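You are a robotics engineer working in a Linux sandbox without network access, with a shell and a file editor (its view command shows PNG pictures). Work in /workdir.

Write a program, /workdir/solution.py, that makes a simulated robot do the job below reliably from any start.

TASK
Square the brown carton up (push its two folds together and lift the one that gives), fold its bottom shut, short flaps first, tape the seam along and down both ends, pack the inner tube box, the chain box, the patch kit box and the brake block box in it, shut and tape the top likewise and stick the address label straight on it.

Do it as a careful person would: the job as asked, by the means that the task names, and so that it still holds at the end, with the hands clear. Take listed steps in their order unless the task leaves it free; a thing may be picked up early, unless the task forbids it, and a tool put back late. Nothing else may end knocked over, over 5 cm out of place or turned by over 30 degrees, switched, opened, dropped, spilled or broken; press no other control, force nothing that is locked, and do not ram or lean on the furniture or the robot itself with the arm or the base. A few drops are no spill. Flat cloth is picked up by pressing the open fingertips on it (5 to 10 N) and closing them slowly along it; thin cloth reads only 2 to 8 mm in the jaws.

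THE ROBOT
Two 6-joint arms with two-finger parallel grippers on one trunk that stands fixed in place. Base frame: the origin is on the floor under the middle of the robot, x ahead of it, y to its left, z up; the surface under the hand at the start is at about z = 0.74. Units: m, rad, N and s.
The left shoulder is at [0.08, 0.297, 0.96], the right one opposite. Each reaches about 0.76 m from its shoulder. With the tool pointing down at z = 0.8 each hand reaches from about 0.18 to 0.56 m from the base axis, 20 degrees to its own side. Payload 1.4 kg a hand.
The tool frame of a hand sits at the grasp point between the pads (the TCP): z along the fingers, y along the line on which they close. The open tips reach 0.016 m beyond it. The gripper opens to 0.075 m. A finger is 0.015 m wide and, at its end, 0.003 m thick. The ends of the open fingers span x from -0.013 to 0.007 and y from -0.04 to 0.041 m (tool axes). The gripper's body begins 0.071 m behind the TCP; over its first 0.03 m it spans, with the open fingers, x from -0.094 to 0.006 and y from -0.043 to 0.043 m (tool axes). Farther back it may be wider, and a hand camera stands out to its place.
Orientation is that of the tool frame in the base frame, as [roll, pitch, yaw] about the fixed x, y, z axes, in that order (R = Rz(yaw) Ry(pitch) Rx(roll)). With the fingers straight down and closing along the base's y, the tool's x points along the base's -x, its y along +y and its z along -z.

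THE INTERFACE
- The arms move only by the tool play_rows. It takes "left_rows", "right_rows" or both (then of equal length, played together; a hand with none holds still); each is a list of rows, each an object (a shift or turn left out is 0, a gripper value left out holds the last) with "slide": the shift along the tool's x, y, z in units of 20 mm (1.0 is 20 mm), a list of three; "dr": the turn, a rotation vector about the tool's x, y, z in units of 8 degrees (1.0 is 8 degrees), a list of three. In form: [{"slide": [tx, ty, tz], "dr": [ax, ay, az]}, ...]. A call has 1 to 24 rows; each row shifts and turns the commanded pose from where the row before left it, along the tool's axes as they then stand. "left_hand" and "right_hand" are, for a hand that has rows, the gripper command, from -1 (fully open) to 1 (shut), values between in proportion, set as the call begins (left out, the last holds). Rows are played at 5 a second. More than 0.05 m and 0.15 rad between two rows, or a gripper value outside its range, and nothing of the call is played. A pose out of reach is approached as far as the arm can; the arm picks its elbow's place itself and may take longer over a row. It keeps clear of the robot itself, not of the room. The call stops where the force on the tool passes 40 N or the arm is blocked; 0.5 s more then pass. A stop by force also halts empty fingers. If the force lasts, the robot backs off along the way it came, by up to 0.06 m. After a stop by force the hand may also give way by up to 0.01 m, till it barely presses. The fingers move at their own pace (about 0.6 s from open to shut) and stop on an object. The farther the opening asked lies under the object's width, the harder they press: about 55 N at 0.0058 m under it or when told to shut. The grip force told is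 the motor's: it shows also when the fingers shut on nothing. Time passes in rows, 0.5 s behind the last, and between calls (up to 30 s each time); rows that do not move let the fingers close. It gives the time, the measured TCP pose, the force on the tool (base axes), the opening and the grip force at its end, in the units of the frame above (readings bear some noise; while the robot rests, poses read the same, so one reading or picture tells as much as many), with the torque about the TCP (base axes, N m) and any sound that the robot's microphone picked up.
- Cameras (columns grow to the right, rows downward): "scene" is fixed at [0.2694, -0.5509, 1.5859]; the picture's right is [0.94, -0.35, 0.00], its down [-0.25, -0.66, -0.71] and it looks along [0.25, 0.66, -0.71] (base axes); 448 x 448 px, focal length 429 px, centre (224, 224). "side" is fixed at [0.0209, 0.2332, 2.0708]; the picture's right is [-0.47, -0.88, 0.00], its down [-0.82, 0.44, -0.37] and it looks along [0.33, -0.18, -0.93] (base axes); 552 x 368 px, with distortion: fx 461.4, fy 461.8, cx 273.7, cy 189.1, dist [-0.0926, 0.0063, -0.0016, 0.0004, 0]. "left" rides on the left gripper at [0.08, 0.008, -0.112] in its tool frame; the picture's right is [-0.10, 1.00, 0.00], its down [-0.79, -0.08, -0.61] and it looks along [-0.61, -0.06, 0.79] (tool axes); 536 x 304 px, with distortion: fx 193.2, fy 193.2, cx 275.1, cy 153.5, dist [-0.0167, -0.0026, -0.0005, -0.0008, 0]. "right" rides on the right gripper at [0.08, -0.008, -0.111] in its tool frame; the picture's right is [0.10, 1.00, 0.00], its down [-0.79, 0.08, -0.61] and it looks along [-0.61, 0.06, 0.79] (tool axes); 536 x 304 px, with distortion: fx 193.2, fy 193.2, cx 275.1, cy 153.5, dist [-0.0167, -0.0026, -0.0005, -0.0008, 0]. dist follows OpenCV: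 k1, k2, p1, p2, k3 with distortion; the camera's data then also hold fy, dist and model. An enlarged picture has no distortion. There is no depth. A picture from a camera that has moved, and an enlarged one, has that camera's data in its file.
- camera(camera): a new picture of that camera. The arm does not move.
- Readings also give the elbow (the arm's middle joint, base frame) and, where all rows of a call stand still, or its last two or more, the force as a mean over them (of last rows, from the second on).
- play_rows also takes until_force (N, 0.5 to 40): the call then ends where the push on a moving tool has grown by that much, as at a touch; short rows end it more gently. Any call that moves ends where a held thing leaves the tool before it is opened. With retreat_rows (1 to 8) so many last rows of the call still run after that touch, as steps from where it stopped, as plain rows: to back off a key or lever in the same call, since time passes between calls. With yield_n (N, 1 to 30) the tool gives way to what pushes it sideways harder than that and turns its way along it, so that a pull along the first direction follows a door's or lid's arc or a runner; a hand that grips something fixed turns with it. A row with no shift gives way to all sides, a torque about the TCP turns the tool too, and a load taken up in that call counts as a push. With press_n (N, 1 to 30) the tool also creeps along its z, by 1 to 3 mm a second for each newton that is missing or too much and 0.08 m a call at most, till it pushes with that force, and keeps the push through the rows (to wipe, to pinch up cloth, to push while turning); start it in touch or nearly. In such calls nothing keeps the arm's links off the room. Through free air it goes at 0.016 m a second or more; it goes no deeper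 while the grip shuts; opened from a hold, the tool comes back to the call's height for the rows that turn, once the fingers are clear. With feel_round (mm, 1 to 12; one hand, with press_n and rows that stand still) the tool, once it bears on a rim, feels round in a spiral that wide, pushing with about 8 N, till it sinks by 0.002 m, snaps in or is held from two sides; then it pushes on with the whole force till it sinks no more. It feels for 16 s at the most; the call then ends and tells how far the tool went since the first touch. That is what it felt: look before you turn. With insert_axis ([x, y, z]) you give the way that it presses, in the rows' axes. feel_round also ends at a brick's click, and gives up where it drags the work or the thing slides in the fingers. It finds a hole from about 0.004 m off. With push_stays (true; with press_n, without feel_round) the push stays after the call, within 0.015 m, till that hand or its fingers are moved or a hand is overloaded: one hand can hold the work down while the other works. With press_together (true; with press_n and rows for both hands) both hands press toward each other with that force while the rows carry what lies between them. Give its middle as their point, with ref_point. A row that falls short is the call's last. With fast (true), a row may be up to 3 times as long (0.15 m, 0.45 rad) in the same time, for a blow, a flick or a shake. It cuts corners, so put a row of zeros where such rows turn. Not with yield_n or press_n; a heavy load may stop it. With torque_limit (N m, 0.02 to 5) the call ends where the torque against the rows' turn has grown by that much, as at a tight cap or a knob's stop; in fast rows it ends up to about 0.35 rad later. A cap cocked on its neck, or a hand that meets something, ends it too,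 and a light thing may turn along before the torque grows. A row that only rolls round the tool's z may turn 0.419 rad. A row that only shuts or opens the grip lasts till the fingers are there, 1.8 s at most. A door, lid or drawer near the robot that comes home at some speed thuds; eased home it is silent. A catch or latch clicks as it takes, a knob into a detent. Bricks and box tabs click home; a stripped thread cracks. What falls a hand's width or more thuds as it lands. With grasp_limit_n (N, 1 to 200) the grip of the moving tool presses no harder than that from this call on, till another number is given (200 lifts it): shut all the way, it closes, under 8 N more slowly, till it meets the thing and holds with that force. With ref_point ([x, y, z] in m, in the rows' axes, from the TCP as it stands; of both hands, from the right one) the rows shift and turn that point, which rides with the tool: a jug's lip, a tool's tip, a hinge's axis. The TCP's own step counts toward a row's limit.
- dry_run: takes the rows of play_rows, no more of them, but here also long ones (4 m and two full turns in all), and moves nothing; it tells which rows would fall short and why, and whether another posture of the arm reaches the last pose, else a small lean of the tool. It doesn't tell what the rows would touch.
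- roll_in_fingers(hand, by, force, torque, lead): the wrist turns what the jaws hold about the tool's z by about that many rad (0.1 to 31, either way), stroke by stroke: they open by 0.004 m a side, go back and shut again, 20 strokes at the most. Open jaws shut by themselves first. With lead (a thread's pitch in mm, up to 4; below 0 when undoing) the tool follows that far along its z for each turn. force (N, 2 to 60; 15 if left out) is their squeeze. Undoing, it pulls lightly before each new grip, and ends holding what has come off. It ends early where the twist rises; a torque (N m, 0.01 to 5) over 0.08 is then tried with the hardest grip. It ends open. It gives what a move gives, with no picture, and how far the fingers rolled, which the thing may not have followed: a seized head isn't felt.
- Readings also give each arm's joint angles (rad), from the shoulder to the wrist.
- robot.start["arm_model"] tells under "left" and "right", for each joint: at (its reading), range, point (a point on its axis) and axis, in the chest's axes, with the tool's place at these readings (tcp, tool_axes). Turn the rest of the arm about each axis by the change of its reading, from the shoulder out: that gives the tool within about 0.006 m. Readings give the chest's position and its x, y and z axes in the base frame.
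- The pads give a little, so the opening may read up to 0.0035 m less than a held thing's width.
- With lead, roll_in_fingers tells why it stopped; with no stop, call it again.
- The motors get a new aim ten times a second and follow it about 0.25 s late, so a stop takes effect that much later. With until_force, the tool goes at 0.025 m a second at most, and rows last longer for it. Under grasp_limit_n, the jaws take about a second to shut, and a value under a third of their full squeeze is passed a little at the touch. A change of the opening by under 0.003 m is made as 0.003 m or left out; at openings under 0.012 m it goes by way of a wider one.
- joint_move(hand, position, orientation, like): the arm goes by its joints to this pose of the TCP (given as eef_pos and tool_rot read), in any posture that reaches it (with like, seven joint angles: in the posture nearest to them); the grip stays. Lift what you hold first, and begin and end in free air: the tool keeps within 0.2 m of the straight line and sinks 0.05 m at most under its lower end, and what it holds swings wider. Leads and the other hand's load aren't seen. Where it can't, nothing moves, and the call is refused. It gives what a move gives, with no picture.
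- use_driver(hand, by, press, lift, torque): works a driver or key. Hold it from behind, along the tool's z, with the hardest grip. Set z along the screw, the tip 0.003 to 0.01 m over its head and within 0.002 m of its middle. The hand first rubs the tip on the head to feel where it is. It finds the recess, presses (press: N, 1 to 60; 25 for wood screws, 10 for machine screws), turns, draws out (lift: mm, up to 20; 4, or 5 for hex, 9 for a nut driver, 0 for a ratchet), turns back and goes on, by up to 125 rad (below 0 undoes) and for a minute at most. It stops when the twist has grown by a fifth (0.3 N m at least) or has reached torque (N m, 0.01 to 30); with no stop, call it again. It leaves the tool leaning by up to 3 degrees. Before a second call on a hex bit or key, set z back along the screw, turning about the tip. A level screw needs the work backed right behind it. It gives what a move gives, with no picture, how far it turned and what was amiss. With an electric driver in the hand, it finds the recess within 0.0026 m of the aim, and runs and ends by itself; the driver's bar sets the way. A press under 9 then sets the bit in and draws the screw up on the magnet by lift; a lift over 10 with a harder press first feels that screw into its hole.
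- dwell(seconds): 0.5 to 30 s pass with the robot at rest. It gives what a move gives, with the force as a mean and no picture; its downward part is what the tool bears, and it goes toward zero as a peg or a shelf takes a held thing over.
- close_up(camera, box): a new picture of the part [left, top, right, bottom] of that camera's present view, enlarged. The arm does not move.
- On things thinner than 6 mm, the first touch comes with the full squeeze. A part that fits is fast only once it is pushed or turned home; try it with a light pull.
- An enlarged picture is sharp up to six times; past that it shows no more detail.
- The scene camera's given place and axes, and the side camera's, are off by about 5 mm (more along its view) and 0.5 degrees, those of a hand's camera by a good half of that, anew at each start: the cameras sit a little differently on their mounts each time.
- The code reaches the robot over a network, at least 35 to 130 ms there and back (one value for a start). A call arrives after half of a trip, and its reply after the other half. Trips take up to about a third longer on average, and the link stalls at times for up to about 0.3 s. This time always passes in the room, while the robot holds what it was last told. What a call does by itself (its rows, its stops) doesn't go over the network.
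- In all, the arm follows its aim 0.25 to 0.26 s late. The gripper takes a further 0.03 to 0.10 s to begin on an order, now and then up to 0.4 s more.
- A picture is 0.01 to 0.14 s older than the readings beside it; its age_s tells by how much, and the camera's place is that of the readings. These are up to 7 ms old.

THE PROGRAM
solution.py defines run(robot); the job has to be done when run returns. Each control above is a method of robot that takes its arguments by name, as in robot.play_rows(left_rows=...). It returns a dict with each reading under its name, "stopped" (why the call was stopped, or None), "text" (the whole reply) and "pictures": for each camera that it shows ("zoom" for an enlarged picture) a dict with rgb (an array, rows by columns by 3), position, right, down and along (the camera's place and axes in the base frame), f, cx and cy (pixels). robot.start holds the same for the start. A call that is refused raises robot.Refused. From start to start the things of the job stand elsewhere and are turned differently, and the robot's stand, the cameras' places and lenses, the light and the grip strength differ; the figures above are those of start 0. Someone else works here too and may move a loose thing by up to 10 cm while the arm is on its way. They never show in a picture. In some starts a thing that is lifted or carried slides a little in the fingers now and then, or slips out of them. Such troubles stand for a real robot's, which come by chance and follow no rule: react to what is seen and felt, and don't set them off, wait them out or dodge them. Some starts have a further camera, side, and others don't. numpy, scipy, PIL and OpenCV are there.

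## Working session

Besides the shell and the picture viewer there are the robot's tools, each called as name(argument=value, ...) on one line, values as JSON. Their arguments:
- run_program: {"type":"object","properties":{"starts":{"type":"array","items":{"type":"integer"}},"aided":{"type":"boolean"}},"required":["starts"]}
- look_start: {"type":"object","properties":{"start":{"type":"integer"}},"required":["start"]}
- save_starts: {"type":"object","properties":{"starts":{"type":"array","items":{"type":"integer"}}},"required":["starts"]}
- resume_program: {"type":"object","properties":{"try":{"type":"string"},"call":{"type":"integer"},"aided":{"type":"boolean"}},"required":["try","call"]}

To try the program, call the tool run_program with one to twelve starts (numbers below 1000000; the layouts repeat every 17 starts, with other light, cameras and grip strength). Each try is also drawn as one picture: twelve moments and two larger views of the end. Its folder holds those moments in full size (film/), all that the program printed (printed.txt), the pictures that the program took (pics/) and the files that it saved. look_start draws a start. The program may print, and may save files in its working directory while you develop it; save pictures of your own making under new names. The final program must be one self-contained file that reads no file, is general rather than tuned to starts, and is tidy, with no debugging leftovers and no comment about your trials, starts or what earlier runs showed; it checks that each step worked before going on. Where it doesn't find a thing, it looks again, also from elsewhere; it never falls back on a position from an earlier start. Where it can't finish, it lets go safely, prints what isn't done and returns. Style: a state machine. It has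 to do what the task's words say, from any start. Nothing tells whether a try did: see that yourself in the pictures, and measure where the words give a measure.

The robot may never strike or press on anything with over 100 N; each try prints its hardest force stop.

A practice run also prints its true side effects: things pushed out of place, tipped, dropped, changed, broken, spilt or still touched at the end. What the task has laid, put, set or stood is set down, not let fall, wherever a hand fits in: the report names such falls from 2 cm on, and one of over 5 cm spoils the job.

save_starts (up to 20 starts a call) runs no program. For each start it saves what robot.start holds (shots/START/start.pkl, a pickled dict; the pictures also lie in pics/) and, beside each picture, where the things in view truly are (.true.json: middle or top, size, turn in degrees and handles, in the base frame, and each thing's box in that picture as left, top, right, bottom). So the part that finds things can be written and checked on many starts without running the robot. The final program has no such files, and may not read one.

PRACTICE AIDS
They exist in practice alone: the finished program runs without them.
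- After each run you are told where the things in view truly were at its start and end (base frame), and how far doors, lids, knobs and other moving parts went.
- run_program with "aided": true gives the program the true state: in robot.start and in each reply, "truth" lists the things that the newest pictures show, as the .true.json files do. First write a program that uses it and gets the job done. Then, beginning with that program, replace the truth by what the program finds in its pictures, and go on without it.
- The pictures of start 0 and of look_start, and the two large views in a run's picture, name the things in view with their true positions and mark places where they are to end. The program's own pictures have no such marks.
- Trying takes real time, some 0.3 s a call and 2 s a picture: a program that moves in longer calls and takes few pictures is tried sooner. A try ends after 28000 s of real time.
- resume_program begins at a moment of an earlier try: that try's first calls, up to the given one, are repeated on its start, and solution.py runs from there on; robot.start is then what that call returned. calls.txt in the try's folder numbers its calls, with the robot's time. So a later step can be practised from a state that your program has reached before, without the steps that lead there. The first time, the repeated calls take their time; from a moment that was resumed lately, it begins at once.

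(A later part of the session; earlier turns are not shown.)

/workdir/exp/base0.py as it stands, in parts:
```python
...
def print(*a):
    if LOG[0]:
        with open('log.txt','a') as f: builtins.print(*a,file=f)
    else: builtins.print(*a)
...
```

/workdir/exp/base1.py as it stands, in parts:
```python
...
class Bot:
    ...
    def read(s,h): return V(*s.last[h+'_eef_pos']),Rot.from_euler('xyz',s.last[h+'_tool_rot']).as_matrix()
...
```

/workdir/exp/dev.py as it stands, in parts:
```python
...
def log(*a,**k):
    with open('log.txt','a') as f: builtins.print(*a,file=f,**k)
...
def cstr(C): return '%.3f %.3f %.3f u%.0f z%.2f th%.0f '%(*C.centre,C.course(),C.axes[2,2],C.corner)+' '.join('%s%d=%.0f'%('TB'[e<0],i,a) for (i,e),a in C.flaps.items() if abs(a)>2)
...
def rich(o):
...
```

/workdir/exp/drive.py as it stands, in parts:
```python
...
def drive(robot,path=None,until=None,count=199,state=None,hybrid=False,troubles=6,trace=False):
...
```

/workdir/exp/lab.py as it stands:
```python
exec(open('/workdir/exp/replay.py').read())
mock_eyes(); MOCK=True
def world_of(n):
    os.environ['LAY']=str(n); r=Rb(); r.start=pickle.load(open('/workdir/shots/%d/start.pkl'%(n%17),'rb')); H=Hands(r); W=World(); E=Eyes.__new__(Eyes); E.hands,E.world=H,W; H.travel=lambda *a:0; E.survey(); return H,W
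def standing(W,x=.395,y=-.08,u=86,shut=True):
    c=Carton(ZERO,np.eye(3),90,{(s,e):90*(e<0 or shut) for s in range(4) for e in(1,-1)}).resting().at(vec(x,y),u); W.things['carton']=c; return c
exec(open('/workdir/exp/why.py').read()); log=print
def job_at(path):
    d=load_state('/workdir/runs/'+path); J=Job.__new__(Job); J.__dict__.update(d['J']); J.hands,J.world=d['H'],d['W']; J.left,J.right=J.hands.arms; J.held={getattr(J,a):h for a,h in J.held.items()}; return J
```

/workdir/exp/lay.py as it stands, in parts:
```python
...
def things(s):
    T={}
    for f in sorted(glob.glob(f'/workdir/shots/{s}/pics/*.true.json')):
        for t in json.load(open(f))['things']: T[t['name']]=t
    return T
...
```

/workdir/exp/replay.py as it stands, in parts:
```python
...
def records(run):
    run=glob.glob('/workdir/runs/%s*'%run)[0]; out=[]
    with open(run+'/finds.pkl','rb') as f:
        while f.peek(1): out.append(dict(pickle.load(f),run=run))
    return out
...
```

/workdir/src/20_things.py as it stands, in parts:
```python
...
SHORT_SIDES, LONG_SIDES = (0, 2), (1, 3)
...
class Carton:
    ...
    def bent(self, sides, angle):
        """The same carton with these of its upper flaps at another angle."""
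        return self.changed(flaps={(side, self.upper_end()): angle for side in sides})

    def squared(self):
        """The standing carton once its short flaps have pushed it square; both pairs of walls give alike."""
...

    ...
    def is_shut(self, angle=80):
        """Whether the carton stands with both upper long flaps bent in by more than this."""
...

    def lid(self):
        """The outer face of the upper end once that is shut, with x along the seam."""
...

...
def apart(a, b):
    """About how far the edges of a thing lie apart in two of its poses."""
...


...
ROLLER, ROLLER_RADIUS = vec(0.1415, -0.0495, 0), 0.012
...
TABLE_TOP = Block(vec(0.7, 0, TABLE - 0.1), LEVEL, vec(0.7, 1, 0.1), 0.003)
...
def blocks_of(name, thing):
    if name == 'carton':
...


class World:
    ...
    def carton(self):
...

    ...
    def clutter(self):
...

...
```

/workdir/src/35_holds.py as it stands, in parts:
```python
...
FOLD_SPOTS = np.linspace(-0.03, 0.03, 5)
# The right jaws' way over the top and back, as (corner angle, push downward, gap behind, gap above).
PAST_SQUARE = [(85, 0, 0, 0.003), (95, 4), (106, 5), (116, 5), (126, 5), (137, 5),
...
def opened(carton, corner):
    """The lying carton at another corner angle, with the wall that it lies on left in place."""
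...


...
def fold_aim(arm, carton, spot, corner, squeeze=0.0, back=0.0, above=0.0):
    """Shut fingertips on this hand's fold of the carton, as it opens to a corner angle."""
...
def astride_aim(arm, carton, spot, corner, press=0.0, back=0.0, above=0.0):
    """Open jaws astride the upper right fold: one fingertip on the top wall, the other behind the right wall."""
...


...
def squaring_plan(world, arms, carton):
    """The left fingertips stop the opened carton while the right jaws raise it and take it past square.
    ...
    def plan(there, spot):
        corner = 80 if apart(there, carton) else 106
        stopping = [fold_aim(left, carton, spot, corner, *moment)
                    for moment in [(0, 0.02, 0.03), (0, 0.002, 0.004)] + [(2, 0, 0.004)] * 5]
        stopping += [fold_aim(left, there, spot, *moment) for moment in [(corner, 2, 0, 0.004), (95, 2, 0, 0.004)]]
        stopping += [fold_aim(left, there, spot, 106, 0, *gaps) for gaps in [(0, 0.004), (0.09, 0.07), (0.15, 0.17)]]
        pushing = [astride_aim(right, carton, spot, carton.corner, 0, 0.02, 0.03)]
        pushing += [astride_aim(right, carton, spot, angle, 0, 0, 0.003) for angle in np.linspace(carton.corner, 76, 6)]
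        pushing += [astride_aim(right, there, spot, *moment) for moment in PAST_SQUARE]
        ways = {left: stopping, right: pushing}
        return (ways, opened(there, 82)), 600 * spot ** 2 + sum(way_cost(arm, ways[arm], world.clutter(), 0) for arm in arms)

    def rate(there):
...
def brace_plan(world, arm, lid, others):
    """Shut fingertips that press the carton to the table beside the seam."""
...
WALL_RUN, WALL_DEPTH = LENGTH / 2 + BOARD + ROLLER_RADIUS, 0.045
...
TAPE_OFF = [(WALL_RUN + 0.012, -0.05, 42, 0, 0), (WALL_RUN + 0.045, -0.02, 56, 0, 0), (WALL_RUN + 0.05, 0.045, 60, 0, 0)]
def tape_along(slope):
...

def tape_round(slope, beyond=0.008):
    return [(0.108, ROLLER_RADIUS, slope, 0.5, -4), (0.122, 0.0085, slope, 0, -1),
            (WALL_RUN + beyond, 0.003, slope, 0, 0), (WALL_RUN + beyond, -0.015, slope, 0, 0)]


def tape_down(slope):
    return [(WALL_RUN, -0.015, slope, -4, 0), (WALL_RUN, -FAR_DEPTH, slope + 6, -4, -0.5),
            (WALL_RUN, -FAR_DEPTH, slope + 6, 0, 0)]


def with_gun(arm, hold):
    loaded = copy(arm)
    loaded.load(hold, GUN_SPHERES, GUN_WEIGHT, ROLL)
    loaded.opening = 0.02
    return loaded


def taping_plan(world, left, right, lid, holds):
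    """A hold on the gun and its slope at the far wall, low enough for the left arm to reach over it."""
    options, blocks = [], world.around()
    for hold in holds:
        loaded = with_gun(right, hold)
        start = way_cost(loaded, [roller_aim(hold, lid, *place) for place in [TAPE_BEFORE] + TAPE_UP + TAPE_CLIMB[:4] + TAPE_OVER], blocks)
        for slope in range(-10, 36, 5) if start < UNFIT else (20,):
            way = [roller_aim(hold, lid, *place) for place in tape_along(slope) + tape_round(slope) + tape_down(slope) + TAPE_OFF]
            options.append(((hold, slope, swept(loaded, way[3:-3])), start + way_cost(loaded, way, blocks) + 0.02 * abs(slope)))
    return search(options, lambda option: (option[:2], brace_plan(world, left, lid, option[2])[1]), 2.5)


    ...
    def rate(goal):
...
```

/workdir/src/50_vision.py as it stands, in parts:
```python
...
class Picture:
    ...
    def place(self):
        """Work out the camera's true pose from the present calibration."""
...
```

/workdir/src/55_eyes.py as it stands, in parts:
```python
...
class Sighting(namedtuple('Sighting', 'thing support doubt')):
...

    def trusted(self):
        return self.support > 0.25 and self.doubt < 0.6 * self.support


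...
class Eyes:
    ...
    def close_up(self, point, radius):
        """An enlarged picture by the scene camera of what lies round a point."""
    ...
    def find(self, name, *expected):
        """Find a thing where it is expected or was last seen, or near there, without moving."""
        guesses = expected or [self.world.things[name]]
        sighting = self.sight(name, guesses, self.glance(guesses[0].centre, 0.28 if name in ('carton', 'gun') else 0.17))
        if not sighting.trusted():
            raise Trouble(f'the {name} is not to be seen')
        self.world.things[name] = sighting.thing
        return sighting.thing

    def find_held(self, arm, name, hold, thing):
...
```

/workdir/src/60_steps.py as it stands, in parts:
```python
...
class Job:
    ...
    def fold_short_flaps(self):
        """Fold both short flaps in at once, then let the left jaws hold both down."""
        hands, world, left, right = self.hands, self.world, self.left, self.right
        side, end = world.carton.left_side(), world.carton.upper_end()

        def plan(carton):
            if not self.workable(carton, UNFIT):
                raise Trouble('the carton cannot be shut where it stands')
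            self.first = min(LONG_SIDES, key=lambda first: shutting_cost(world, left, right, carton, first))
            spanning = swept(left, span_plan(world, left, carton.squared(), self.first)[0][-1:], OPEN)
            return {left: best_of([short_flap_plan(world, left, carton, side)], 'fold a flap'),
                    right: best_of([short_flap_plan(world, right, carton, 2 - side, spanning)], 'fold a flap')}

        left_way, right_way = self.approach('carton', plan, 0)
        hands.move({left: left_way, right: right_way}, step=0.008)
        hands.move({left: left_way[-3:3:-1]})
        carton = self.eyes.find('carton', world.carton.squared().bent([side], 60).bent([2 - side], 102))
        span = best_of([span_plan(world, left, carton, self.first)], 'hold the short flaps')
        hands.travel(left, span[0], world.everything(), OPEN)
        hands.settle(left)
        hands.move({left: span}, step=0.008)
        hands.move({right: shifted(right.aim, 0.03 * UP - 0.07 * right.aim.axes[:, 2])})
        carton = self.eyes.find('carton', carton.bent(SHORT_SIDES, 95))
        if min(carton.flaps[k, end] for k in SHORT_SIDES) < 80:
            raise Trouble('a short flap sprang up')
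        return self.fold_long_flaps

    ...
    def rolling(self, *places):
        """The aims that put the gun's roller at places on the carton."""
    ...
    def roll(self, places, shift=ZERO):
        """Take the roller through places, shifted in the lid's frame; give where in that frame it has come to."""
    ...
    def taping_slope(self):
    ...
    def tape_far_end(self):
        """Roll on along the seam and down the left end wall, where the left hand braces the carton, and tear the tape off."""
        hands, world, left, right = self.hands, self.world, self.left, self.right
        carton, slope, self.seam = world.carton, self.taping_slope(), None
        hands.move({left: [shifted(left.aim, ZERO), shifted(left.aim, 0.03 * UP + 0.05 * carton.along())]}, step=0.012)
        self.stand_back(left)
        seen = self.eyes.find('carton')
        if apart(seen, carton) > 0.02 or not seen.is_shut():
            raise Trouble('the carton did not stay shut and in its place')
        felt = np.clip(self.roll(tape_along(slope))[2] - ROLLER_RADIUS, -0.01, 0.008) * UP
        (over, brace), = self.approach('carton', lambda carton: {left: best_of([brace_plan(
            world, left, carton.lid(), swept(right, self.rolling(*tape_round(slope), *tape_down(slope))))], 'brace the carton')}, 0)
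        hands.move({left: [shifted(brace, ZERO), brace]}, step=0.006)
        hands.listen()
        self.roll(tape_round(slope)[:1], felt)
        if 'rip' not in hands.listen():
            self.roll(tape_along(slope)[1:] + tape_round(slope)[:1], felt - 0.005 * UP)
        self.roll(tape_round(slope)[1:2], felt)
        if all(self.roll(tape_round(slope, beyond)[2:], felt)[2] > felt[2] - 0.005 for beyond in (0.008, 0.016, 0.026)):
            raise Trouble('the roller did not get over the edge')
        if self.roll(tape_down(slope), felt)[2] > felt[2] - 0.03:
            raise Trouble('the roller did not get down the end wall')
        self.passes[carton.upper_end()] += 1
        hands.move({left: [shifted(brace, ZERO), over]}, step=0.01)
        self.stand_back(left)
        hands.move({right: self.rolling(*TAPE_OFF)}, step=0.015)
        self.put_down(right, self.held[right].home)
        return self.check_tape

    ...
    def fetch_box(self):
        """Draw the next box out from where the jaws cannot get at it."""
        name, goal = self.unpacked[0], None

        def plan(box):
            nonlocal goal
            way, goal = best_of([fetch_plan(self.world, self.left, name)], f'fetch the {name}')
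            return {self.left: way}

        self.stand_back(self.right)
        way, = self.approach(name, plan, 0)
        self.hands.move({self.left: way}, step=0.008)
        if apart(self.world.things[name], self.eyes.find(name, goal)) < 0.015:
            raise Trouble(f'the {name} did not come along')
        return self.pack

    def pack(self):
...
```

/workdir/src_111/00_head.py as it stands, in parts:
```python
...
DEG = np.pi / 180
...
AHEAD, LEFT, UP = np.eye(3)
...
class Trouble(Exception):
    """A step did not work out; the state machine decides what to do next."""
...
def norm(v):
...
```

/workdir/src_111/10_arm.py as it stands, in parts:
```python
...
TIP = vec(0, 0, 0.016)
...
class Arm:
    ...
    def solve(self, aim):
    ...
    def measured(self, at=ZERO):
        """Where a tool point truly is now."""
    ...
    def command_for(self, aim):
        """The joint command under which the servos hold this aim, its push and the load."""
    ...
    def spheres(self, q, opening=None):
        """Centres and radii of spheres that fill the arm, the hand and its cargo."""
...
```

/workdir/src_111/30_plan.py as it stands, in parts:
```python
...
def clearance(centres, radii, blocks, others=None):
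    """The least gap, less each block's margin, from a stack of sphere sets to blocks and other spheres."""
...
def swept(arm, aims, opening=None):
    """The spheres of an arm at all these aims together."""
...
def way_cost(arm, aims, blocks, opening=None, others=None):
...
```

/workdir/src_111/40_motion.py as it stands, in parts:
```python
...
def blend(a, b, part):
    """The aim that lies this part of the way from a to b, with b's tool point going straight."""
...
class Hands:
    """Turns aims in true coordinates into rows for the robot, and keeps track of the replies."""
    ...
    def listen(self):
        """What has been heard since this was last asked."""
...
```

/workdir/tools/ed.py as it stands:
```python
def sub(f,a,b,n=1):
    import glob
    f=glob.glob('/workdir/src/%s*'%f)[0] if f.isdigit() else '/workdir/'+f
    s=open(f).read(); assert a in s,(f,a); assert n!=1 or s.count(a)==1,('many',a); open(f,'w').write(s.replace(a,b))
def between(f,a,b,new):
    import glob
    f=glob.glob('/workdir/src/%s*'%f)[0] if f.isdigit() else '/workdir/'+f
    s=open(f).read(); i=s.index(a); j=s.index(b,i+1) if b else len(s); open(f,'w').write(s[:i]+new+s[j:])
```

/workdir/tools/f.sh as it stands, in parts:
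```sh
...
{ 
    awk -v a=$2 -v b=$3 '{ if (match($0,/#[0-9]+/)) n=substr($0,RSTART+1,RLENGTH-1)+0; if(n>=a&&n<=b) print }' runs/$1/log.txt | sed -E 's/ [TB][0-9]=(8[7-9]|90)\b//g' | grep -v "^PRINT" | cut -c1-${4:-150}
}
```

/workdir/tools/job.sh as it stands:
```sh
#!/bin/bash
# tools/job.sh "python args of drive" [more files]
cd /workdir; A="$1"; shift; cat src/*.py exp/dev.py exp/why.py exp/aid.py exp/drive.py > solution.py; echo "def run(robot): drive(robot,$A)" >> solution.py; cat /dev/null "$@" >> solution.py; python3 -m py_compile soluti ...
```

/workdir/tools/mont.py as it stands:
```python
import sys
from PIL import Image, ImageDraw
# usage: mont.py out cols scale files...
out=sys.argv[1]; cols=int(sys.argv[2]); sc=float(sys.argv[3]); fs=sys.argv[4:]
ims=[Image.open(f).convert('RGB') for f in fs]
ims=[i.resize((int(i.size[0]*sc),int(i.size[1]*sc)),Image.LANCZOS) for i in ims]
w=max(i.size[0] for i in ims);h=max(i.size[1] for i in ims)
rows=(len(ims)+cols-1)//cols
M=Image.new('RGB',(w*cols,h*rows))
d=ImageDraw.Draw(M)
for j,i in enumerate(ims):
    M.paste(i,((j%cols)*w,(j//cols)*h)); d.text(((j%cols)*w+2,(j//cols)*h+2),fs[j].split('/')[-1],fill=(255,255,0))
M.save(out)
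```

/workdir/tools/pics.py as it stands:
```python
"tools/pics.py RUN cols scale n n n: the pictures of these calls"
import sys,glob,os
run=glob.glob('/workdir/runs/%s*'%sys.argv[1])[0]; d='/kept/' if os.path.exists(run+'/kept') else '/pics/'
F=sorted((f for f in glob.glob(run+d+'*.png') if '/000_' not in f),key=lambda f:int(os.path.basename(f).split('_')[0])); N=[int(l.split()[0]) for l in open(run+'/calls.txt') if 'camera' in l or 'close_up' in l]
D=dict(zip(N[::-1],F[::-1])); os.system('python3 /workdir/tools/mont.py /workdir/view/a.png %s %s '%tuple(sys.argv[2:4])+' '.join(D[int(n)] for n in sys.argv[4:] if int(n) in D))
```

```bash
cd /workdir; export OMP_NUM_THREADS=1; sed -n '1,/square_up/p' runs/111_start111/log.txt | cut -c1-140 | tail -22;  python3 - <<'EOF'
exec(open('exp/lab.py').read())
J=job_at('111_start111/state172.pkl'); W=J.world; L=J.left
print(cstr(W.carton),W.things['inner tube box'].centre)
(ways,sq),cost=squaring_plan(W,J.hands.arms,W.carton); print(cost,cstr(sq)); way=ways[L]
for i in range(6,11):
  out=[]
  for t in np.linspace(0,1,5):
    a=blend(way[i],way[i+1],t); c,r=L.spheres(L.solve(a),0)
    g={n:clearance(c,r,blocks_of(n,th)) for n,th in W.things.items() if n!='carton'}; g['table']=clearance(c[22:],r[22:],[TABLE_TOP]); n=min(g,key=g.get); out.append('%s %.0f'%(n[:5],g[n]*1e3))
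  print(i,way[i].point,(L.command_for(way[i])/DEG).round(),*out)
EOF
```

```text
=== #0 survey t=0 cpu=1 
common [-7.144 -2.877  0.   ] edge 0.260 wall 0.425 [-0.3 -0.1 -0.3  3.7 -0.9 -1.8] [-0.1  0.7 -0.5 -0.9  0.9  1.3]
=== #48 lay_gun_ready t=109 cpu=37 
#54 take_gun gun [ 0.516 -0.52   0.769] 6 | off 2 sr 2.70/0.05 0s -2 -2 +0 yaw-0.1 
#59 held gun slid [ 1.  0. -0.] [ 0.1  0.3 -0.5] +1 -1 +4 yaw-0.1 tilt-1.1 | +2 -2 +4 yaw-0.6 tilt-1.3 |
   felt 15.6
#77 put_down gun [ 0.426 -0.601  0.769] 20 | off 3 sr 1.98/0.02 0s -2 -3 +0 yaw+0.4 
=== #77 open_up t=170 cpu=38 
#87 slide_flat carton 0.490 -0.197 0.746 u109 z-0.00 th2  | off 1 slr 7.56/0.04 0s -0 -1 +1 yaw-0.3 th+1  
#92 slide_flat carton 0.408 -0.229 0.746 u101 z-0.00 th2  | off 10 slr 7.77/0.02 0s -0 -0 +1 yaw-0.4 th+1  
#100 squeeze_folds carton 0.408 -0.229 0.746 u101 z-0.00 th2  | off 1 slr 7.44/0.06 0s -0 +0 +1 yaw-0.5 th+1  
   felt 25.7
#128 squeeze_folds carton 0.406 -0.210 0.763 u99 z-0.00 th2  | off 14 slr 6.80/0.20 2s -1 -3 +3 yaw-0.5 th+3  
#132 squeeze_folds carton 0.408 -0.210 0.746 u100 z-0.00 th2  | off 9 slr 7.62/0.05 0s -0 -0 +1 yaw-0.5 th+1  
#140 squeeze_folds carton 0.408 -0.210 0.746 u100 z-0.00 th2  | off 1 slr 7.48/0.05 0s +0 +1 +0 yaw-0.6 th+0  
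   felt 23.9
#166 squeeze_folds carton 0.406 -0.192 0.765 u97 z0.00 th15  | off 22 slr 7.01/0.11 1s -1 -3 +9 yaw-1.5 th-5  <<<<12
#172 squeeze_folds carton 0.404 -0.182 0.785 u99 z0.00 th31  | off 9 slr 7.66/0.05 0s +0 -1 +0 yaw-0.0 th+0  
=== #172 square_up t=284 cpu=47 
0.404 -0.183 0.785 u98 z0.00 th31  [0.372 0.123 0.761]
3.0825292094145498 0.399 -0.151 0.823 u98 z0.00 th82 
6 [ 0.348 -0.011  0.747] [-34.  38. 120.  -9. -25. -47.] inner 13 inner 16 inner 19 inner 24 inner 28
7 [ 0.352 -0.036  0.747] [-37.  40. 115.  -8. -24. -50.] inner 28 inner 21 inner 13 inner 7 inner 2
8 [ 0.352 -0.036  0.747] [-32.  44. 126. -36. -36. -53.] inner 2 inner 2 inner 2 inner 2 inner 2
9 [ 0.352 -0.036  0.747] [-32.  44. 126. -34. -36. -53.] inner 2 inner -1 inner 9 inner 22 inner 33
10 [0.339 0.053 0.814] [-19.  24. 137. -16. -43. -39.] inner 33 inner 55 inner 79 inner 104 inner 129
```

```bash
cd /workdir; tools/job.sh "'/workdir/runs/111_start111/state172.pkl',count=1,trace=True"
```

```text
(no output)
```

resume_program(try="111_start111", call=172, aided=true)

```text
start 111: the program ran to its end; ended at 327 s after 52 calls; force stops 0; side effects: none; picture: runs/112_start111/film.png
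truly, at the start (base frame, m): brown carton middle [0.471, -0.118, 0.742], turned -71.0 degrees; inner tube box middle [0.377, 0.124, 0.761], turned 0.0 degrees; brown carton inside top [0.429, -0.133, 0.823], turned -71.0 degrees; chain box middle [0.375, 0.279, 0.755], turned 84.0 degrees; patch kit box middle [0.514, 0.211, 0.752], turned -20.0 degrees; brake block box middle [0.479, 0.097, 0.755], turned -176.0 degrees; address label middle [0.632, 0.19, 0.815], turned -67.0 degrees; brown carton left bottom flap middle [0.379, -0.118, 0.748], turned to 0.0 degrees (shut 90.0, open 0.0); brown carton front bottom flap middle [0.385, -0.148, 0.742], turned to 0.0 degrees (shut 90.0, open 0.0); brown carton left wall middle [0.461, -0.09, 0.748], turned to 2.0 degrees (shut 90.0, open 0.0); brown carton back bottom flap middle [0.437, -0.299, 0.751], turned to 0.0 degrees (shut 90.0, open 0.0); brown carton left top flap middle [0.544, -0.061, 0.748], turned to 0.0 degrees (shut 90.0, open 0.0); brown carton right bottom flap middle [0.45, -0.326, 0.745], turned to -0.0 degrees (shut 90.0, open 0.0); brown carton front top flap middle [0.557, -0.089, 0.742], turned to 0.0 degrees (shut 90.0, open 0.0); brown carton back wall middle [0.523, -0.269, 0.751], turned to 178.0 degrees (shut 90.0, open 0.0); brown carton right wall middle [0.533, -0.298, 0.745], turned to 2.0 degrees (shut 90.0, open 0.0)
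truly, at the end (base frame, m): brown carton middle [0.404, -0.138, 0.742], turned -81.0 degrees; inner tube box middle [0.377, 0.124, 0.761], turned 0.0 degrees; brown carton inside top [0.359, -0.145, 0.823], turned -81.0 degrees; chain box middle [0.375, 0.279, 0.755], turned 84.0 degrees; patch kit box middle [0.514, 0.211, 0.752], turned -20.0 degrees; brake block box middle [0.479, 0.097, 0.755], turned -176.0 degrees; address label middle [0.632, 0.19, 0.815], turned -67.0 degrees; brown carton back wall middle [0.407, -0.162, 0.904], turned to 98.5 degrees (shut 90.0, open 0.0); brown carton right wall middle [0.422, -0.261, 0.823], turned to 81.5 degrees (shut 90.0, open 0.0); brown carton back bottom flap middle [0.317, -0.175, 0.904], turned to 0.1 degrees (shut 90.0, open 0.0); brown carton right bottom flap middle [0.336, -0.274, 0.822], turned to 0.1 degrees (shut 90.0, open 0.0); brown carton back top flap middle [0.497, -0.148, 0.904], turned to 0.1 degrees (shut 90.0, open 0.0); brown carton right top flap middle [0.508, -0.248, 0.822], turned to -0.1 degrees (shut 90.0, open 0.0); brown carton left wall middle [0.389, -0.04, 0.823], turned to 81.5 degrees (shut 90.0, open 0.0); brown carton left bottom flap middle [0.302, -0.053, 0.823], turned to 0.1 degrees (shut 90.0, open 0.0); brown carton left top flap middle [0.475, -0.027, 0.823], turned to 0.1 degrees (shut 90.0, open 0.0)
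truly, parts that move: brown carton left bottom flap turns from 90 (shut) to 0 (open) degrees: 0 at the start, 0 to 0.1 on the way, 0.1 at the end; brown carton front bottom flap turns from 90 (shut) to 0 (open) degrees: 0 at the start, 0 to 0.3 on the way, 0.3 at the end; brown carton left wall turns from 90 (shut) to 0 (open) degrees: 2 at the start, 2 to 135 on the way, 81.5 at the end; brown carton back bottom flap turns from 90 (shut) to 0 (open) degrees: 0 at the start, 0 to 0.1 on the way, 0.1 at the end; brown carton left top flap turns from 90 (shut) to 0 (open) degrees: 0 at the start, 0 to 0.1 on the way, 0.1 at the end; brown carton right bottom flap turns from 90 (shut) to 0 (open) degrees: -0 at the start, -0 to 0.1 on the way, 0.1 at the end; brown carton front top flap turns from 90 (shut) to 0 (open) degrees: 0 at the start, 0 to 0 on the way, 0 at the end; brown carton back wall turns from 90 (shut) to 0 (open) degrees: 178 at the start, 45 to 178 on the way, 98.5 at the end
```

```bash
cd /workdir; grep -A2 "^ >" runs/112_start111/log.txt | cut -c1-140 | sed -n 9,26p; python3 tools/sum.py 112 >/dev/null; python3 tools/pics.py 112_start111 3 0.9 $(grep "^ >" runs/112_start111/log.txt | sed -n 7,9p | awk '{print substr($1,2)}')
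```

```text
 >193 0.398 -0.151 0.818 u98 z-0.00 th67  tilt -0.2 [ 0.393 -0.12 ] 
        l [ 0.35  -0.018  0.753] err [ 2 -8  5] dq [ 0.1  0.2  0.  -1.4 -0.4 -0.2] F [ 0.5 -0.5  0.6] w 0.0000
 >195 0.397 -0.140 0.821 u99 z-0.00 th77  tilt 0.1 [ 0.394 -0.121] 
        l [ 0.35  -0.018  0.753] err [ 2 -8  5] dq [ 0.1  0.2  0.1 -1.4 -0.4 -0.2] F [ 0.4 -0.7  0.3] w 0.0000
 >197 0.398 -0.150 0.825 u99 z0.00 th84  tilt -0.4 [ 0.397 -0.143] 
        l [ 0.352 -0.038  0.749] err [ 0 -3  2] dq [ 0.1  0.2 -0.2 -0.6 -0.1 -0.5] F [ 0.3 -0.3  0.2] w 0.0000
 >199 0.396 -0.135 0.823 u99 z0.00 th94  tilt -0.0 [ 0.397 -0.141] 
        l [ 0.352 -0.035  0.746] err [-1  0 -1] dq [ 0.2  0.2  0.2 -2.6 -1.6 -0.6] F [0.3 1.9 3.9] w 0.0000 
        r [ 0.382 -0.246  0.89 ] err [ 0 -3  0] dq [ 0.1  0.2  0.6 -2.6 -1.   0.4] F [ 0.3  0.8 -5.9] w 0.0406
 >201 0.393 -0.119 0.821 u99 z0.00 th106  tilt -0.0 [ 0.397 -0.142] 
        r [ 0.377 -0.217  0.884] err [-1 -1 -1] dq [ 0.2  0.6 -0.1 -2.  -2.   0.3] F [ 0.4 -0.1 -5.5] w 0.0406
 >203 0.393 -0.119 0.821 u99 z-0.00 th107  tilt -0.1 [ 0.397 -0.142]
 >205 0.393 -0.119 0.821 u99 z0.00 th107  tilt -0.0 [ 0.397 -0.142]
 >207 0.391 -0.106 0.815 u99 z0.00 th117  tilt -0.1 [ 0.397 -0.142] 
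        r [ 0.374 -0.195  0.872] err [-2 -2 -2] dq [ 0.2  0.9 -0.2 -1.9 -2.1  0.4] F [-0.   0.6 -7.6] w 0.0403
 >209 0.389 -0.094 0.807 u99 z0.00 th127  tilt 0.1 [ 0.397 -0.142] 
        r [ 0.37  -0.173  0.857] err [-2 -1 -3] dq [-0.1  0.9 -0.2 -1.6 -2.1  0.4] F [ 0.4 -0.2 -5.4] w 0.0403
 >211 0.388 -0.086 0.800 u99 z-0.00 th135  tilt 0.0 [ 0.397 -0.142] 
```

View /workdir/view/a.png

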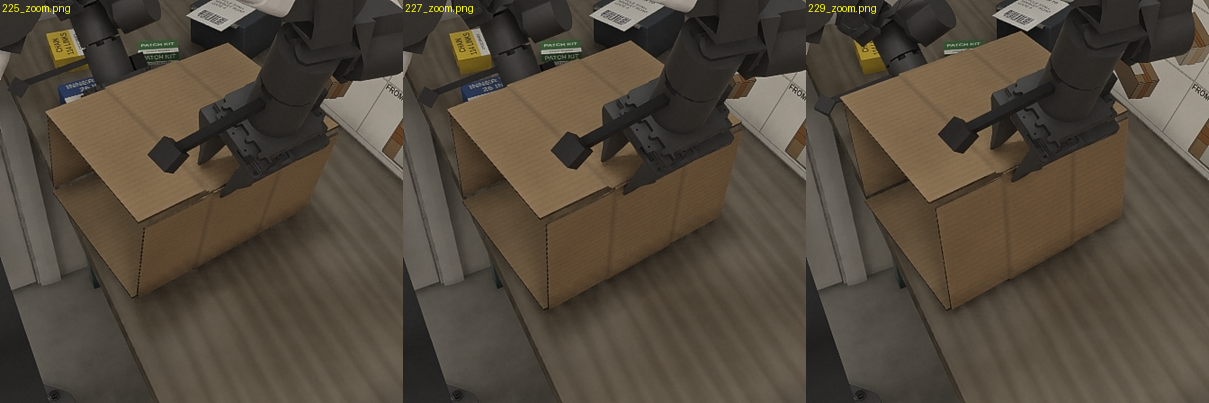

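```bash
cd /workdir; cat > /tmp/x.py <<'EOF'
_play=Hands.play
def play(H,ways,options):
    f=_play(H,ways,options)
    if H.robot.n>180: log('  call',H.robot.n,f[:60],H.reply['left_force'],H.left.measured(TIP).point,(H.left.read/DEG).round(),(H.left.sent/DEG).round())
    if f:
        H.robot.camera(camera='left'); H.robot.close_up(camera='side',box=[200,60,400,260]); raise SystemExit
    return f
Hands.play=play
def run(robot):
    with suppress(SystemExit): drive(robot,'/workdir/runs/111_start111/state172.pkl',count=1)
EOF
tools/job.sh "None" /tmp/x.py; ls runs/111_start111/kept | grep -c side
```

```text
2
```

resume_program(try="111_start111", call=172, aided=true)

```text
start 111: the program ran to its end; ended at 301 s after 13 calls; force stops 1, the hardest at 40 N; side effects: spares carton right is still touched; spares carton left is still touched; picture: runs/113_start111/film.png
truly, at the start (base frame, m): brown carton middle [0.471, -0.118, 0.742], turned -71.0 degrees; inner tube box middle [0.377, 0.124, 0.761], turned 0.0 degrees; brown carton inside top [0.429, -0.133, 0.823], turned -71.0 degrees; chain box middle [0.375, 0.279, 0.755], turned 84.0 degrees; patch kit box middle [0.514, 0.211, 0.752], turned -20.0 degrees; brake block box middle [0.479, 0.097, 0.755], turned -176.0 degrees; address label middle [0.632, 0.19, 0.815], turned -67.0 degrees; brown carton left bottom flap middle [0.379, -0.118, 0.748], turned to 0.0 degrees (shut 90.0, open 0.0); brown carton front bottom flap middle [0.385, -0.148, 0.742], turned to 0.0 degrees (shut 90.0, open 0.0); brown carton left wall middle [0.461, -0.09, 0.748], turned to 2.0 degrees (shut 90.0, open 0.0); brown carton back bottom flap middle [0.437, -0.299, 0.751], turned to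 0.0 degrees (shut 90.0, open 0.0); brown carton left top flap middle [0.544, -0.061, 0.748], turned to 0.0 degrees (shut 90.0, open 0.0); brown carton right bottom flap middle [0.45, -0.326, 0.745], turned to -0.0 degrees (shut 90.0, open 0.0); brown carton front top flap middle [0.557, -0.089, 0.742], turned to 0.0 degrees (shut 90.0, open 0.0); brown carton back wall middle [0.523, -0.269, 0.751], turned to 178.0 degrees (shut 90.0, open 0.0); brown carton right wall middle [0.533, -0.298, 0.745], turned to 2.0 degrees (shut 90.0, open 0.0)
truly, at the end (base frame, m): brown carton middle [0.401, -0.118, 0.742], turned -83.0 degrees; inner tube box middle [0.377, 0.125, 0.761], turned 1.0 degrees; brown carton inside top [0.357, -0.125, 0.824], turned -83.0 degrees; chain box middle [0.375, 0.279, 0.755], turned 84.0 degrees; patch kit box middle [0.514, 0.211, 0.752], turned -20.0 degrees; brake block box middle [0.479, 0.097, 0.755], turned -176.0 degrees; address label middle [0.632, 0.19, 0.815], turned -67.0 degrees; brown carton left wall middle [0.388, -0.016, 0.824], turned to 84.2 degrees (shut 90.0, open 0.0); brown carton left bottom flap middle [0.301, -0.027, 0.824], turned to 0.1 degrees (shut 90.0, open 0.0); brown carton back wall middle [0.403, -0.135, 0.905], turned to 95.8 degrees (shut 90.0, open 0.0); brown carton right wall middle [0.417, -0.238, 0.823], turned to 84.2 degrees (shut 90.0, open 0.0); brown carton back bottom flap middle [0.313, -0.147, 0.905], turned to 0.1 degrees (shut 90.0, open 0.0); brown carton right bottom flap middle [0.33, -0.249, 0.823], turned to 0.1 degrees (shut 90.0, open 0.0); brown carton front bottom flap middle [0.311, -0.13, 0.742], turned to 0.3 degrees (shut 90.0, open 0.0); brown carton left top flap middle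 [0.474, -0.005, 0.824], turned to 0.1 degrees (shut 90.0, open 0.0); brown carton right top flap middle [0.503, -0.226, 0.823], turned to -0.1 degrees (shut 90.0, open 0.0)
truly, parts that move: brown carton left bottom flap turns from 90 (shut) to 0 (open) degrees: 0 at the start, 0 to 0.1 on the way, 0.1 at the end; brown carton front bottom flap turns from 90 (shut) to 0 (open) degrees: 0 at the start, 0 to 0.3 on the way, 0.3 at the end; brown carton left wall turns from 90 (shut) to 0 (open) degrees: 2 at the start, 2 to 84.6 on the way, 84.2 at the end; brown carton back bottom flap turns from 90 (shut) to 0 (open) degrees: 0 at the start, 0 to 0.1 on the way, 0.1 at the end; brown carton left top flap turns from 90 (shut) to 0 (open) degrees: 0 at the start, 0 to 0.1 on the way, 0.1 at the end; brown carton right bottom flap turns from 90 (shut) to 0 (open) degrees: -0 at the start, -0 to 0.1 on the way, 0.1 at the end; brown carton front top flap turns from 90 (shut) to 0 (open) degrees: 0 at the start, 0 to 0 on the way, 0 at the end; brown carton back wall turns from 90 (shut) to 0 (open) degrees: 178 at the start, 95.4 to 178 on the way, 95.8 at the end
```

```bash
cd /workdir; grep "call" runs/113_start111/log.txt | cut -c1-220; python3 tools/sum.py 113 >/dev/null; python3 tools/pics.py 113_start111 2 1.0 184 185
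```

```text
  call 181  [-4.1, 1.0, 2.8] [0.346 0.012 0.772] [-31.  31. 122.  -2. -25. -43.] [-31.  32. 122.  -2. -25. -43.]
  call 182  [-2.1, 11.0, 7.3] [ 0.349 -0.006  0.747] [-33.  38. 120.  -6. -24. -46.] [-34.  38. 120. -10. -26. -47.]
  call 183 stopped in row 12 (left hand): the force on the tool passed  [-0.3, 10.0, 2.8] [ 0.348 -0.017  0.741] [-31.  43. 125. -26. -35. -50.] [-32.  45. 126. -34. -35. -52.]
```

View /workdir/view/a.png

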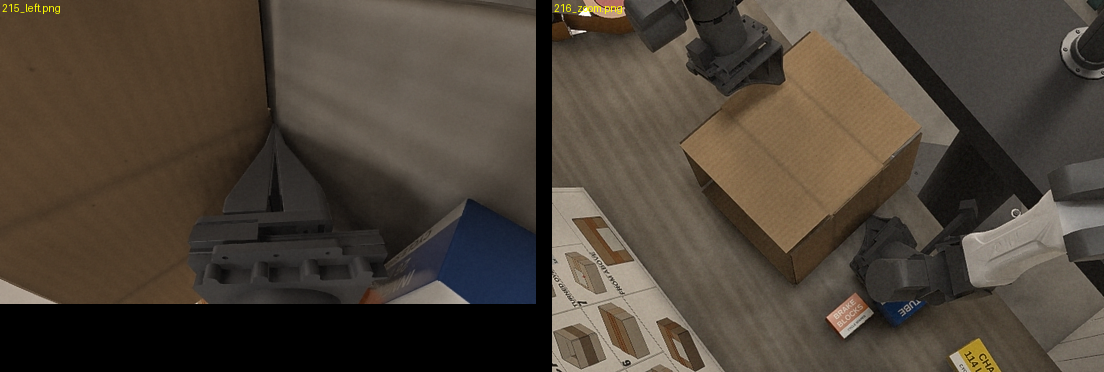

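```bash
cd /workdir/tools; python3 - <<'EOF'
from ed import *
between('35','''        stopping = [fold_aim(left, carton, spot, corner, *moment)''','''        pushing = [astride_aim(right, carton, spot, carton.corner''','''        stopping = [fold_aim(left, carton, spot, corner, *moment) for moment in STOPPING]
        stopping += [fold_aim(left, there, spot, angle, 2, 0, 0.014) for angle in (corner, 95)]
        stopping += [fold_aim(left, there, spot, 106, 0, *gaps) for gaps in [(0.004, 0.014), (0.09, 0.08), (0.15, 0.17)]]
''')
sub('35','''# The right jaws' way over''','''# The left fingertips' way, as (push, gap behind, gap above); they climb the rising wall so as not to catch on the table.
STOPPING = [(0, 0.02, 0.03), (0, 0.002, 0.004)] + [(2, 0, 0.004)] * 3 + [(2, -0.002, 0.009), (2, -0.003, 0.014)]
# The right jaws' way over''')
EOF
cd ..; tools/job.sh "None" /tmp/x.py
```

```text
(no output)
```

resume_program(try="111_start111", call=172, aided=true)

```text
start 111: the program ran to its end; ended at 316 s after 18 calls; force stops 0; side effects: none; picture: runs/114_start111/film.png
truly, at the start (base frame, m): brown carton middle [0.471, -0.118, 0.742], turned -71.0 degrees; inner tube box middle [0.377, 0.124, 0.761], turned 0.0 degrees; brown carton inside top [0.429, -0.133, 0.823], turned -71.0 degrees; chain box middle [0.375, 0.279, 0.755], turned 84.0 degrees; patch kit box middle [0.514, 0.211, 0.752], turned -20.0 degrees; brake block box middle [0.479, 0.097, 0.755], turned -176.0 degrees; address label middle [0.632, 0.19, 0.815], turned -67.0 degrees; brown carton left bottom flap middle [0.379, -0.118, 0.748], turned to 0.0 degrees (shut 90.0, open 0.0); brown carton front bottom flap middle [0.385, -0.148, 0.742], turned to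 0.0 degrees (shut 90.0, open 0.0); brown carton left wall middle [0.461, -0.09, 0.748], turned to 2.0 degrees (shut 90.0, open 0.0); brown carton back bottom flap middle [0.437, -0.299, 0.751], turned to 0.0 degrees (shut 90.0, open 0.0); brown carton left top flap middle [0.544, -0.061, 0.748], turned to 0.0 degrees (shut 90.0, open 0.0); brown carton right bottom flap middle [0.45, -0.326, 0.745], turned to -0.0 degrees (shut 90.0, open 0.0); brown carton front top flap middle [0.557, -0.089, 0.742], turned to 0.0 degrees (shut 90.0, open 0.0); brown carton back wall middle [0.523, -0.269, 0.751], turned to 178.0 degrees (shut 90.0, open 0.0); brown carton right wall middle [0.533, -0.298, 0.745], turned to 2.0 degrees (shut 90.0, open 0.0)
truly, at the end (base frame, m): brown carton middle [0.403, -0.136, 0.742], turned -82.0 degrees; inner tube box middle [0.377, 0.124, 0.761], turned 0.0 degrees; brown carton inside top [0.359, -0.143, 0.823], turned -82.0 degrees; chain box middle [0.375, 0.279, 0.755], turned 84.0 degrees; patch kit box middle [0.514, 0.211, 0.752], turned -20.0 degrees; brake block box middle [0.479, 0.097, 0.755], turned -176.0 degrees; address label middle [0.632, 0.19, 0.815], turned -67.0 degrees; brown carton back wall middle [0.409, -0.17, 0.902], turned to 102.6 degrees (shut 90.0, open 0.0); brown carton right wall middle [0.423, -0.264, 0.821], turned to 77.4 degrees (shut 90.0, open 0.0); brown carton back bottom flap middle [0.318, -0.184, 0.902], turned to 0.1 degrees (shut 90.0, open 0.0); brown carton back top flap middle [0.499, -0.157, 0.902], turned to 0.1 degrees (shut 90.0, open 0.0); brown carton right bottom flap middle [0.336, -0.277, 0.821], turned to 0.1 degrees (shut 90.0, open 0.0); brown carton right top flap middle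 [0.509, -0.251, 0.821], turned to -0.1 degrees (shut 90.0, open 0.0); brown carton left wall middle [0.39, -0.043, 0.822], turned to 77.4 degrees (shut 90.0, open 0.0); brown carton left bottom flap middle [0.303, -0.056, 0.822], turned to 0.1 degrees (shut 90.0, open 0.0); brown carton left top flap middle [0.476, -0.03, 0.822], turned to 0.1 degrees (shut 90.0, open 0.0)
truly, parts that move: brown carton left bottom flap turns from 90 (shut) to 0 (open) degrees: 0 at the start, 0 to 0.1 on the way, 0.1 at the end; brown carton front bottom flap turns from 90 (shut) to 0 (open) degrees: 0 at the start, 0 to 0.3 on the way, 0.3 at the end; brown carton left wall turns from 90 (shut) to 0 (open) degrees: 2 at the start, 2 to 135 on the way, 77.4 at the end; brown carton back bottom flap turns from 90 (shut) to 0 (open) degrees: 0 at the start, 0 to 0.1 on the way, 0.1 at the end; brown carton left top flap turns from 90 (shut) to 0 (open) degrees: 0 at the start, 0 to 0.1 on the way, 0.1 at the end; brown carton right bottom flap turns from 90 (shut) to 0 (open) degrees: -0 at the start, -0 to 0.1 on the way, 0.1 at the end; brown carton front top flap turns from 90 (shut) to 0 (open) degrees: 0 at the start, 0 to 0.1 on the way, 0.1 at the end; brown carton back wall turns from 90 (shut) to 0 (open) degrees: 178 at the start, 45 to 178 on the way, 102.6 at the end
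```

```bash
cd /workdir; cut -c1-200 runs/114_start111/log.txt
```

```text
=== #172 square_up t=284 cpu=0 
#180 square_up carton 0.404 -0.182 0.785 u99 z0.00 th31  | off 2 slr 7.21/0.01 0s +1 +0 -0 yaw-0.2 th-0  
  call 181  [-5.3, 2.4, 1.8] [0.376 0.017 0.772] [-28.  35. 115.   3. -27. -41.] [-28.  35. 115.   2. -26. -41.]
  call 182  [2.4, 2.6, -3.3] [ 0.38  -0.003  0.754] [-31.  40. 112.   1. -24. -44.] [-31.  39. 112.  -1. -26. -45.]
  call 183  [4.2, -3.0, -5.3] [ 0.378 -0.017  0.746] [-29.  44. 120. -24. -36. -48.] [-28.  44. 120. -25. -39. -48.]
  call 184  [0.2, -1.1, -3.2] [0.36  0.119 0.912] [ -7.  10. 123.  24. -48. -23.] [ -6.  10. 123.  25. -50. -21.]
  call 185  [0.9, -0.8, -2.7] [0.358 0.119 0.912] [ -7.   9. 123.  25. -48. -22.] [ -6.  10. 123.  25. -50. -21.]
  call 186  [0.6, -1.4, -2.9] [0.358 0.119 0.912] [ -7.   9. 123.  25. -48. -22.] [ -6.  10. 123.  25. -50. -21.]
  call 187  [0.2, -1.6, -3.5] [0.358 0.119 0.912] [ -7.   9. 123.  25. -48. -22.] [ -6.  10. 123.  25. -50. -21.]
#190 square_up carton 0.399 -0.156 0.822 u99 z-0.00 th77  | off 7 slr 8.17/0.04 0s +1 -1 -0 yaw+0.2 th+0  
=== end #190
```

```bash
cd /workdir/tools; python3 - <<'EOF'
from ed import *
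between('35','''        ways = {left: stopping, right: pushing}''','''    def rate(there):''','''        yielding = fold_aim(left, there, spot, 106, 0, 0.014, 0.003)    # as far as the wall may push the left hand back
        cost = way_cost(left, stopping + [yielding], world.clutter(), 0) + way_cost(right, pushing, world.clutter(), 0)
        return ({left: stopping, right: pushing}, opened(there, 82)), cost + 600 * spot ** 2

''')
EOF
cd ..; export OMP_NUM_THREADS=1; sed -n '/=== #4[0-3][0-9] pack/,/=== #4[7-9]/p' runs/111_start114/log.txt | sed -E 's/ [TB][0-9]=(8[7-9]|90)\b//g' | cut -c1-170 | head -12; python3 - <<'EOF'
exec(open('exp/lab.py').read())
J=job_at('111_start113/state1085.pkl'); W=J.world; L,R=J.hands.arms; J.track=0
for r in records('111_start113'):
    if r['n']==1089: W.things['carton']=rich(r)['guesses'][0]
slope=J.taping_slope(); way=J.rolling(*tape_round(slope),*tape_down(slope)); (over,brace),cost=brace_plan(W,L,W.carton.lid(),swept(R,way)); print(slope,cost,brace.point,(L.command_for(brace)/DEG).round(),L.offset/DEG,R.offset/DEG)
cl,rl=L.spheres(L.command_for(brace),0); cl=cl-L.shift
for a in way:
    c,r=R.spheres(R.command_for(a)); c=c-R.shift; D=norm(c[:,None]-cl)-r[:,None]-rl; i,j=np.unravel_index(D.argmin(),D.shape); print('%.0f'%(D.min()*1e3),i-len(r),j-len(rl),(R.command_for(a)/DEG).round())
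EOF
```

```text
=== #402 pack t=702 cpu=91 
#409 take_box inner tube box [0.351 0.192 0.761] -144 | off 3 sl 0.49/0.01 0s -5 +3 +0 yaw+0.6 
#418 pack carton 0.406 -0.084 0.792 u85 z1.00 th88 | off 2 sl 2.24/0.07 0s -3 +1 +0 yaw+0.4 th+2 T1+3 
#421 held inner tube box slid [ 1. -0. -5.] [-0.2 -0.3 -0.1] -0 +4 +1 yaw+0.3 tilt-0.7 | -0 -0 -2 yaw+0.1 tilt-0.6 |
   felt 17.5
#443 pack carton 0.406 -0.084 0.792 u85 z1.00 th88 | off 3 sl 2.88/0.12 0s -2 +3 +0 yaw+0.9 th+1 T0+3 
#445 pack inner tube box [ 0.4   -0.136  0.768] 86 | off 3 sl 0.17/0.02 0s +0 +2 +0 yaw+1.2 
PRINT pack: the inner tube box is not to be seen
TROUBLE the inner tube box is not to be seen #445 ['pack:2571', 'find:1841']
l [ 0.403 -0.099  0.964] err [ 1  3 -1] dq [-0.3 -0.  -0.7  0.9 -0.4  0.2] F [-0.8 -0.2  0.5] w 0.0621
r [ 0.271 -0.298  1.19 ] err [ 0  1 -3] dq [-0.6  0.2 -1.2  1.5 -0.1 -0.9] F [-4.1 -0.8  4.4] w 0.0000
=== #445 take_stock t=758 cpu=94 
30 0.6964737423047443 [ 0.352 -0.051  0.845] [-45.  44.  74.  53.  -3. -25.] [-0.905 -0.208 -0.191 -2.019  1.128 -0.9  ] [ 0.199  0.535 -0.427 -1.921 -1.115 -0.032]
20 -9 -2 [ 68.  64.  59. -40. -69. -63.]
23 -9 -2 [ 69.  68.  50. -35. -70. -67.]
27 -9 -2 [ 69.  73.  41. -31. -70. -68.]
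38 -9 -2 [ 69.  75.  42. -33. -70. -68.]
28 -14 -41 [ 69.  72.  48. -33. -73. -71.]
27 -21 -25 [ 68.  70.  58. -42. -73. -66.]
45 -5 -3 [ 68.  70.  58. -45. -69. -62.]
```

```bash
cd /workdir/tools; python3 - <<'EOF'
from ed import *
between('35','def tape_round(slope, beyond=0.008):','def tape_down','''def tape_to_edge(slope):
    return [(along, ROLLER_RADIUS, slope, 0.5, -4) for along in (0.062, 0.108)]


def tape_round(slope, beyond=0.008):
    return [(0.122, 0.0085, slope, 0, -1), (WALL_RUN + beyond, 0.003, slope, 0, 0), (WALL_RUN + beyond, -0.015, slope, 0, 0)]


''')
sub('35','''def with_gun(arm, hold):''','''def tape_braced(slope):
    """The places that the roller goes through while the left hand braces the carton."""
    return tape_to_edge(slope) + tape_round(slope) + tape_down(slope)


def with_gun(arm, hold):''')
sub('35','tape_along(slope) + tape_round(slope) + tape_down(slope) + TAPE_OFF','tape_along(slope) + tape_braced(slope) + TAPE_OFF')
sub('60','self.rolling(*tape_round(slope), *tape_down(slope))','self.rolling(*tape_braced(slope))')
sub('60','''        self.roll(tape_round(slope)[:1], felt)
        if 'rip' not in hands.listen():
            self.roll(tape_along(slope)[1:] + tape_round(slope)[:1], felt - 0.005 * UP)
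        self.roll(tape_round(slope)[1:2], felt)
        if all(self.roll(tape_round(slope, beyond)[2:], felt)''','''        self.roll(tape_to_edge(slope)[1:], felt)
        if 'rip' not in hands.listen():
            self.roll(tape_to_edge(slope), felt - 0.005 * UP)
        self.roll(tape_round(slope)[:1], felt)
        if all(self.roll(tape_round(slope, beyond)[1:], felt)''')
sub('55','''    def trusted(self):
        return self.support > 0.25 and self.doubt < 0.6 * self.support''','''    def trusted(self, share=0.6):
        return self.support > 0.25 and self.doubt < share * self.support''')
sub('55','''        if not sighting.trusted():
            raise Trouble(f'the {name} is not to be seen')
        self.world.things[name] = sighting.thing
        return sighting.thing
''','''        surprise = name == 'carton' and min(apart(guess, sighting.thing) for guess in guesses) > 0.03
        if not sighting.trusted(0.15 if surprise else 0.6):
            raise Trouble(f'the {name} is not to be seen')
        self.world.things[name] = sighting.thing
        return sighting.thing

    def confirm(self, expected, within=0.025):
        """Find the carton after work that should have left it in its place."""
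        carton = self.find('carton', expected)
        if apart(carton, expected) > within:
            raise Trouble('the carton did not stay in its place')
        return carton
''')
sub('60',"carton = self.eyes.find('carton', world.carton.squared().bent([side], 60).bent([2 - side], 102))","carton = self.eyes.confirm(world.carton.squared().bent([side], 60).bent([2 - side], 102), 0.035)")
sub('60',"carton = self.eyes.find('carton', carton.bent(SHORT_SIDES, 95))","carton = self.eyes.confirm(carton.bent(SHORT_SIDES, 95))")
sub('60','''        seen = self.eyes.find('carton')
        if apart(seen, carton) > 0.02 or not seen.is_shut():
            raise Trouble('the carton did not stay shut and in its place')
''','''        if not self.eyes.confirm(carton).is_shut():
            raise Trouble('the carton did not stay shut')
''')
sub('60','''            raise Trouble(f'the {name} did not come along')
''','''            raise Trouble(f'the {name} did not come along')
        self.eyes.confirm(self.world.carton)
''')
EOF
cd ..; cat tools/mockall.sh; grep -h "fold_short_flaps carton" runs/1[01]*/log.txt | sed -E 's/.*off ([0-9]+) .*/\1/' | sort -n | tr '\n' ' '; tools/job.sh "None,troubles=0"; timeout 570 tools/mockall.sh 11 6 8 9 1 2 3 4 5 7 10 12 2>&1 | cut -c1-200 | tail -40
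```

```text
#!/bin/bash
cd /workdir; export OMP_NUM_THREADS=1; mkdir -p /tmp/m; echo "${@:-$(seq 0 16)}" | tr ' ' '\n' | xargs -P2 -I{} sh -c 'LAY={} python3 tools/mock.py $(({}%17)) > /tmp/m/{}.txt 2>&1'
for n in ${@:-$(seq 0 16)}; do echo "$n: $(grep -c '^===' /tmp/m/$n.txt) $(grep -E 'TROUBLE|Done|Error' /tmp/m/$n.txt | cut -c1-130 | head -3) $(tail -1 /tmp/m/$n.txt | cut -d, -f2)"; done
0 1 1 1 1 1 1 1 1 1 1 1 1 1 1 1 1 2 2 2 2 2 2 2 2 2 2 2 2 2 3 3 3 3 3 3 3 3 3 3 3 3 3 3 3 3 3 3 3 4 4 4 4 4 4 4 5 5 5 5 5 6 6 6 6 7 7 8 8 8 8 11 11 12 12 18 19 68 133 
```

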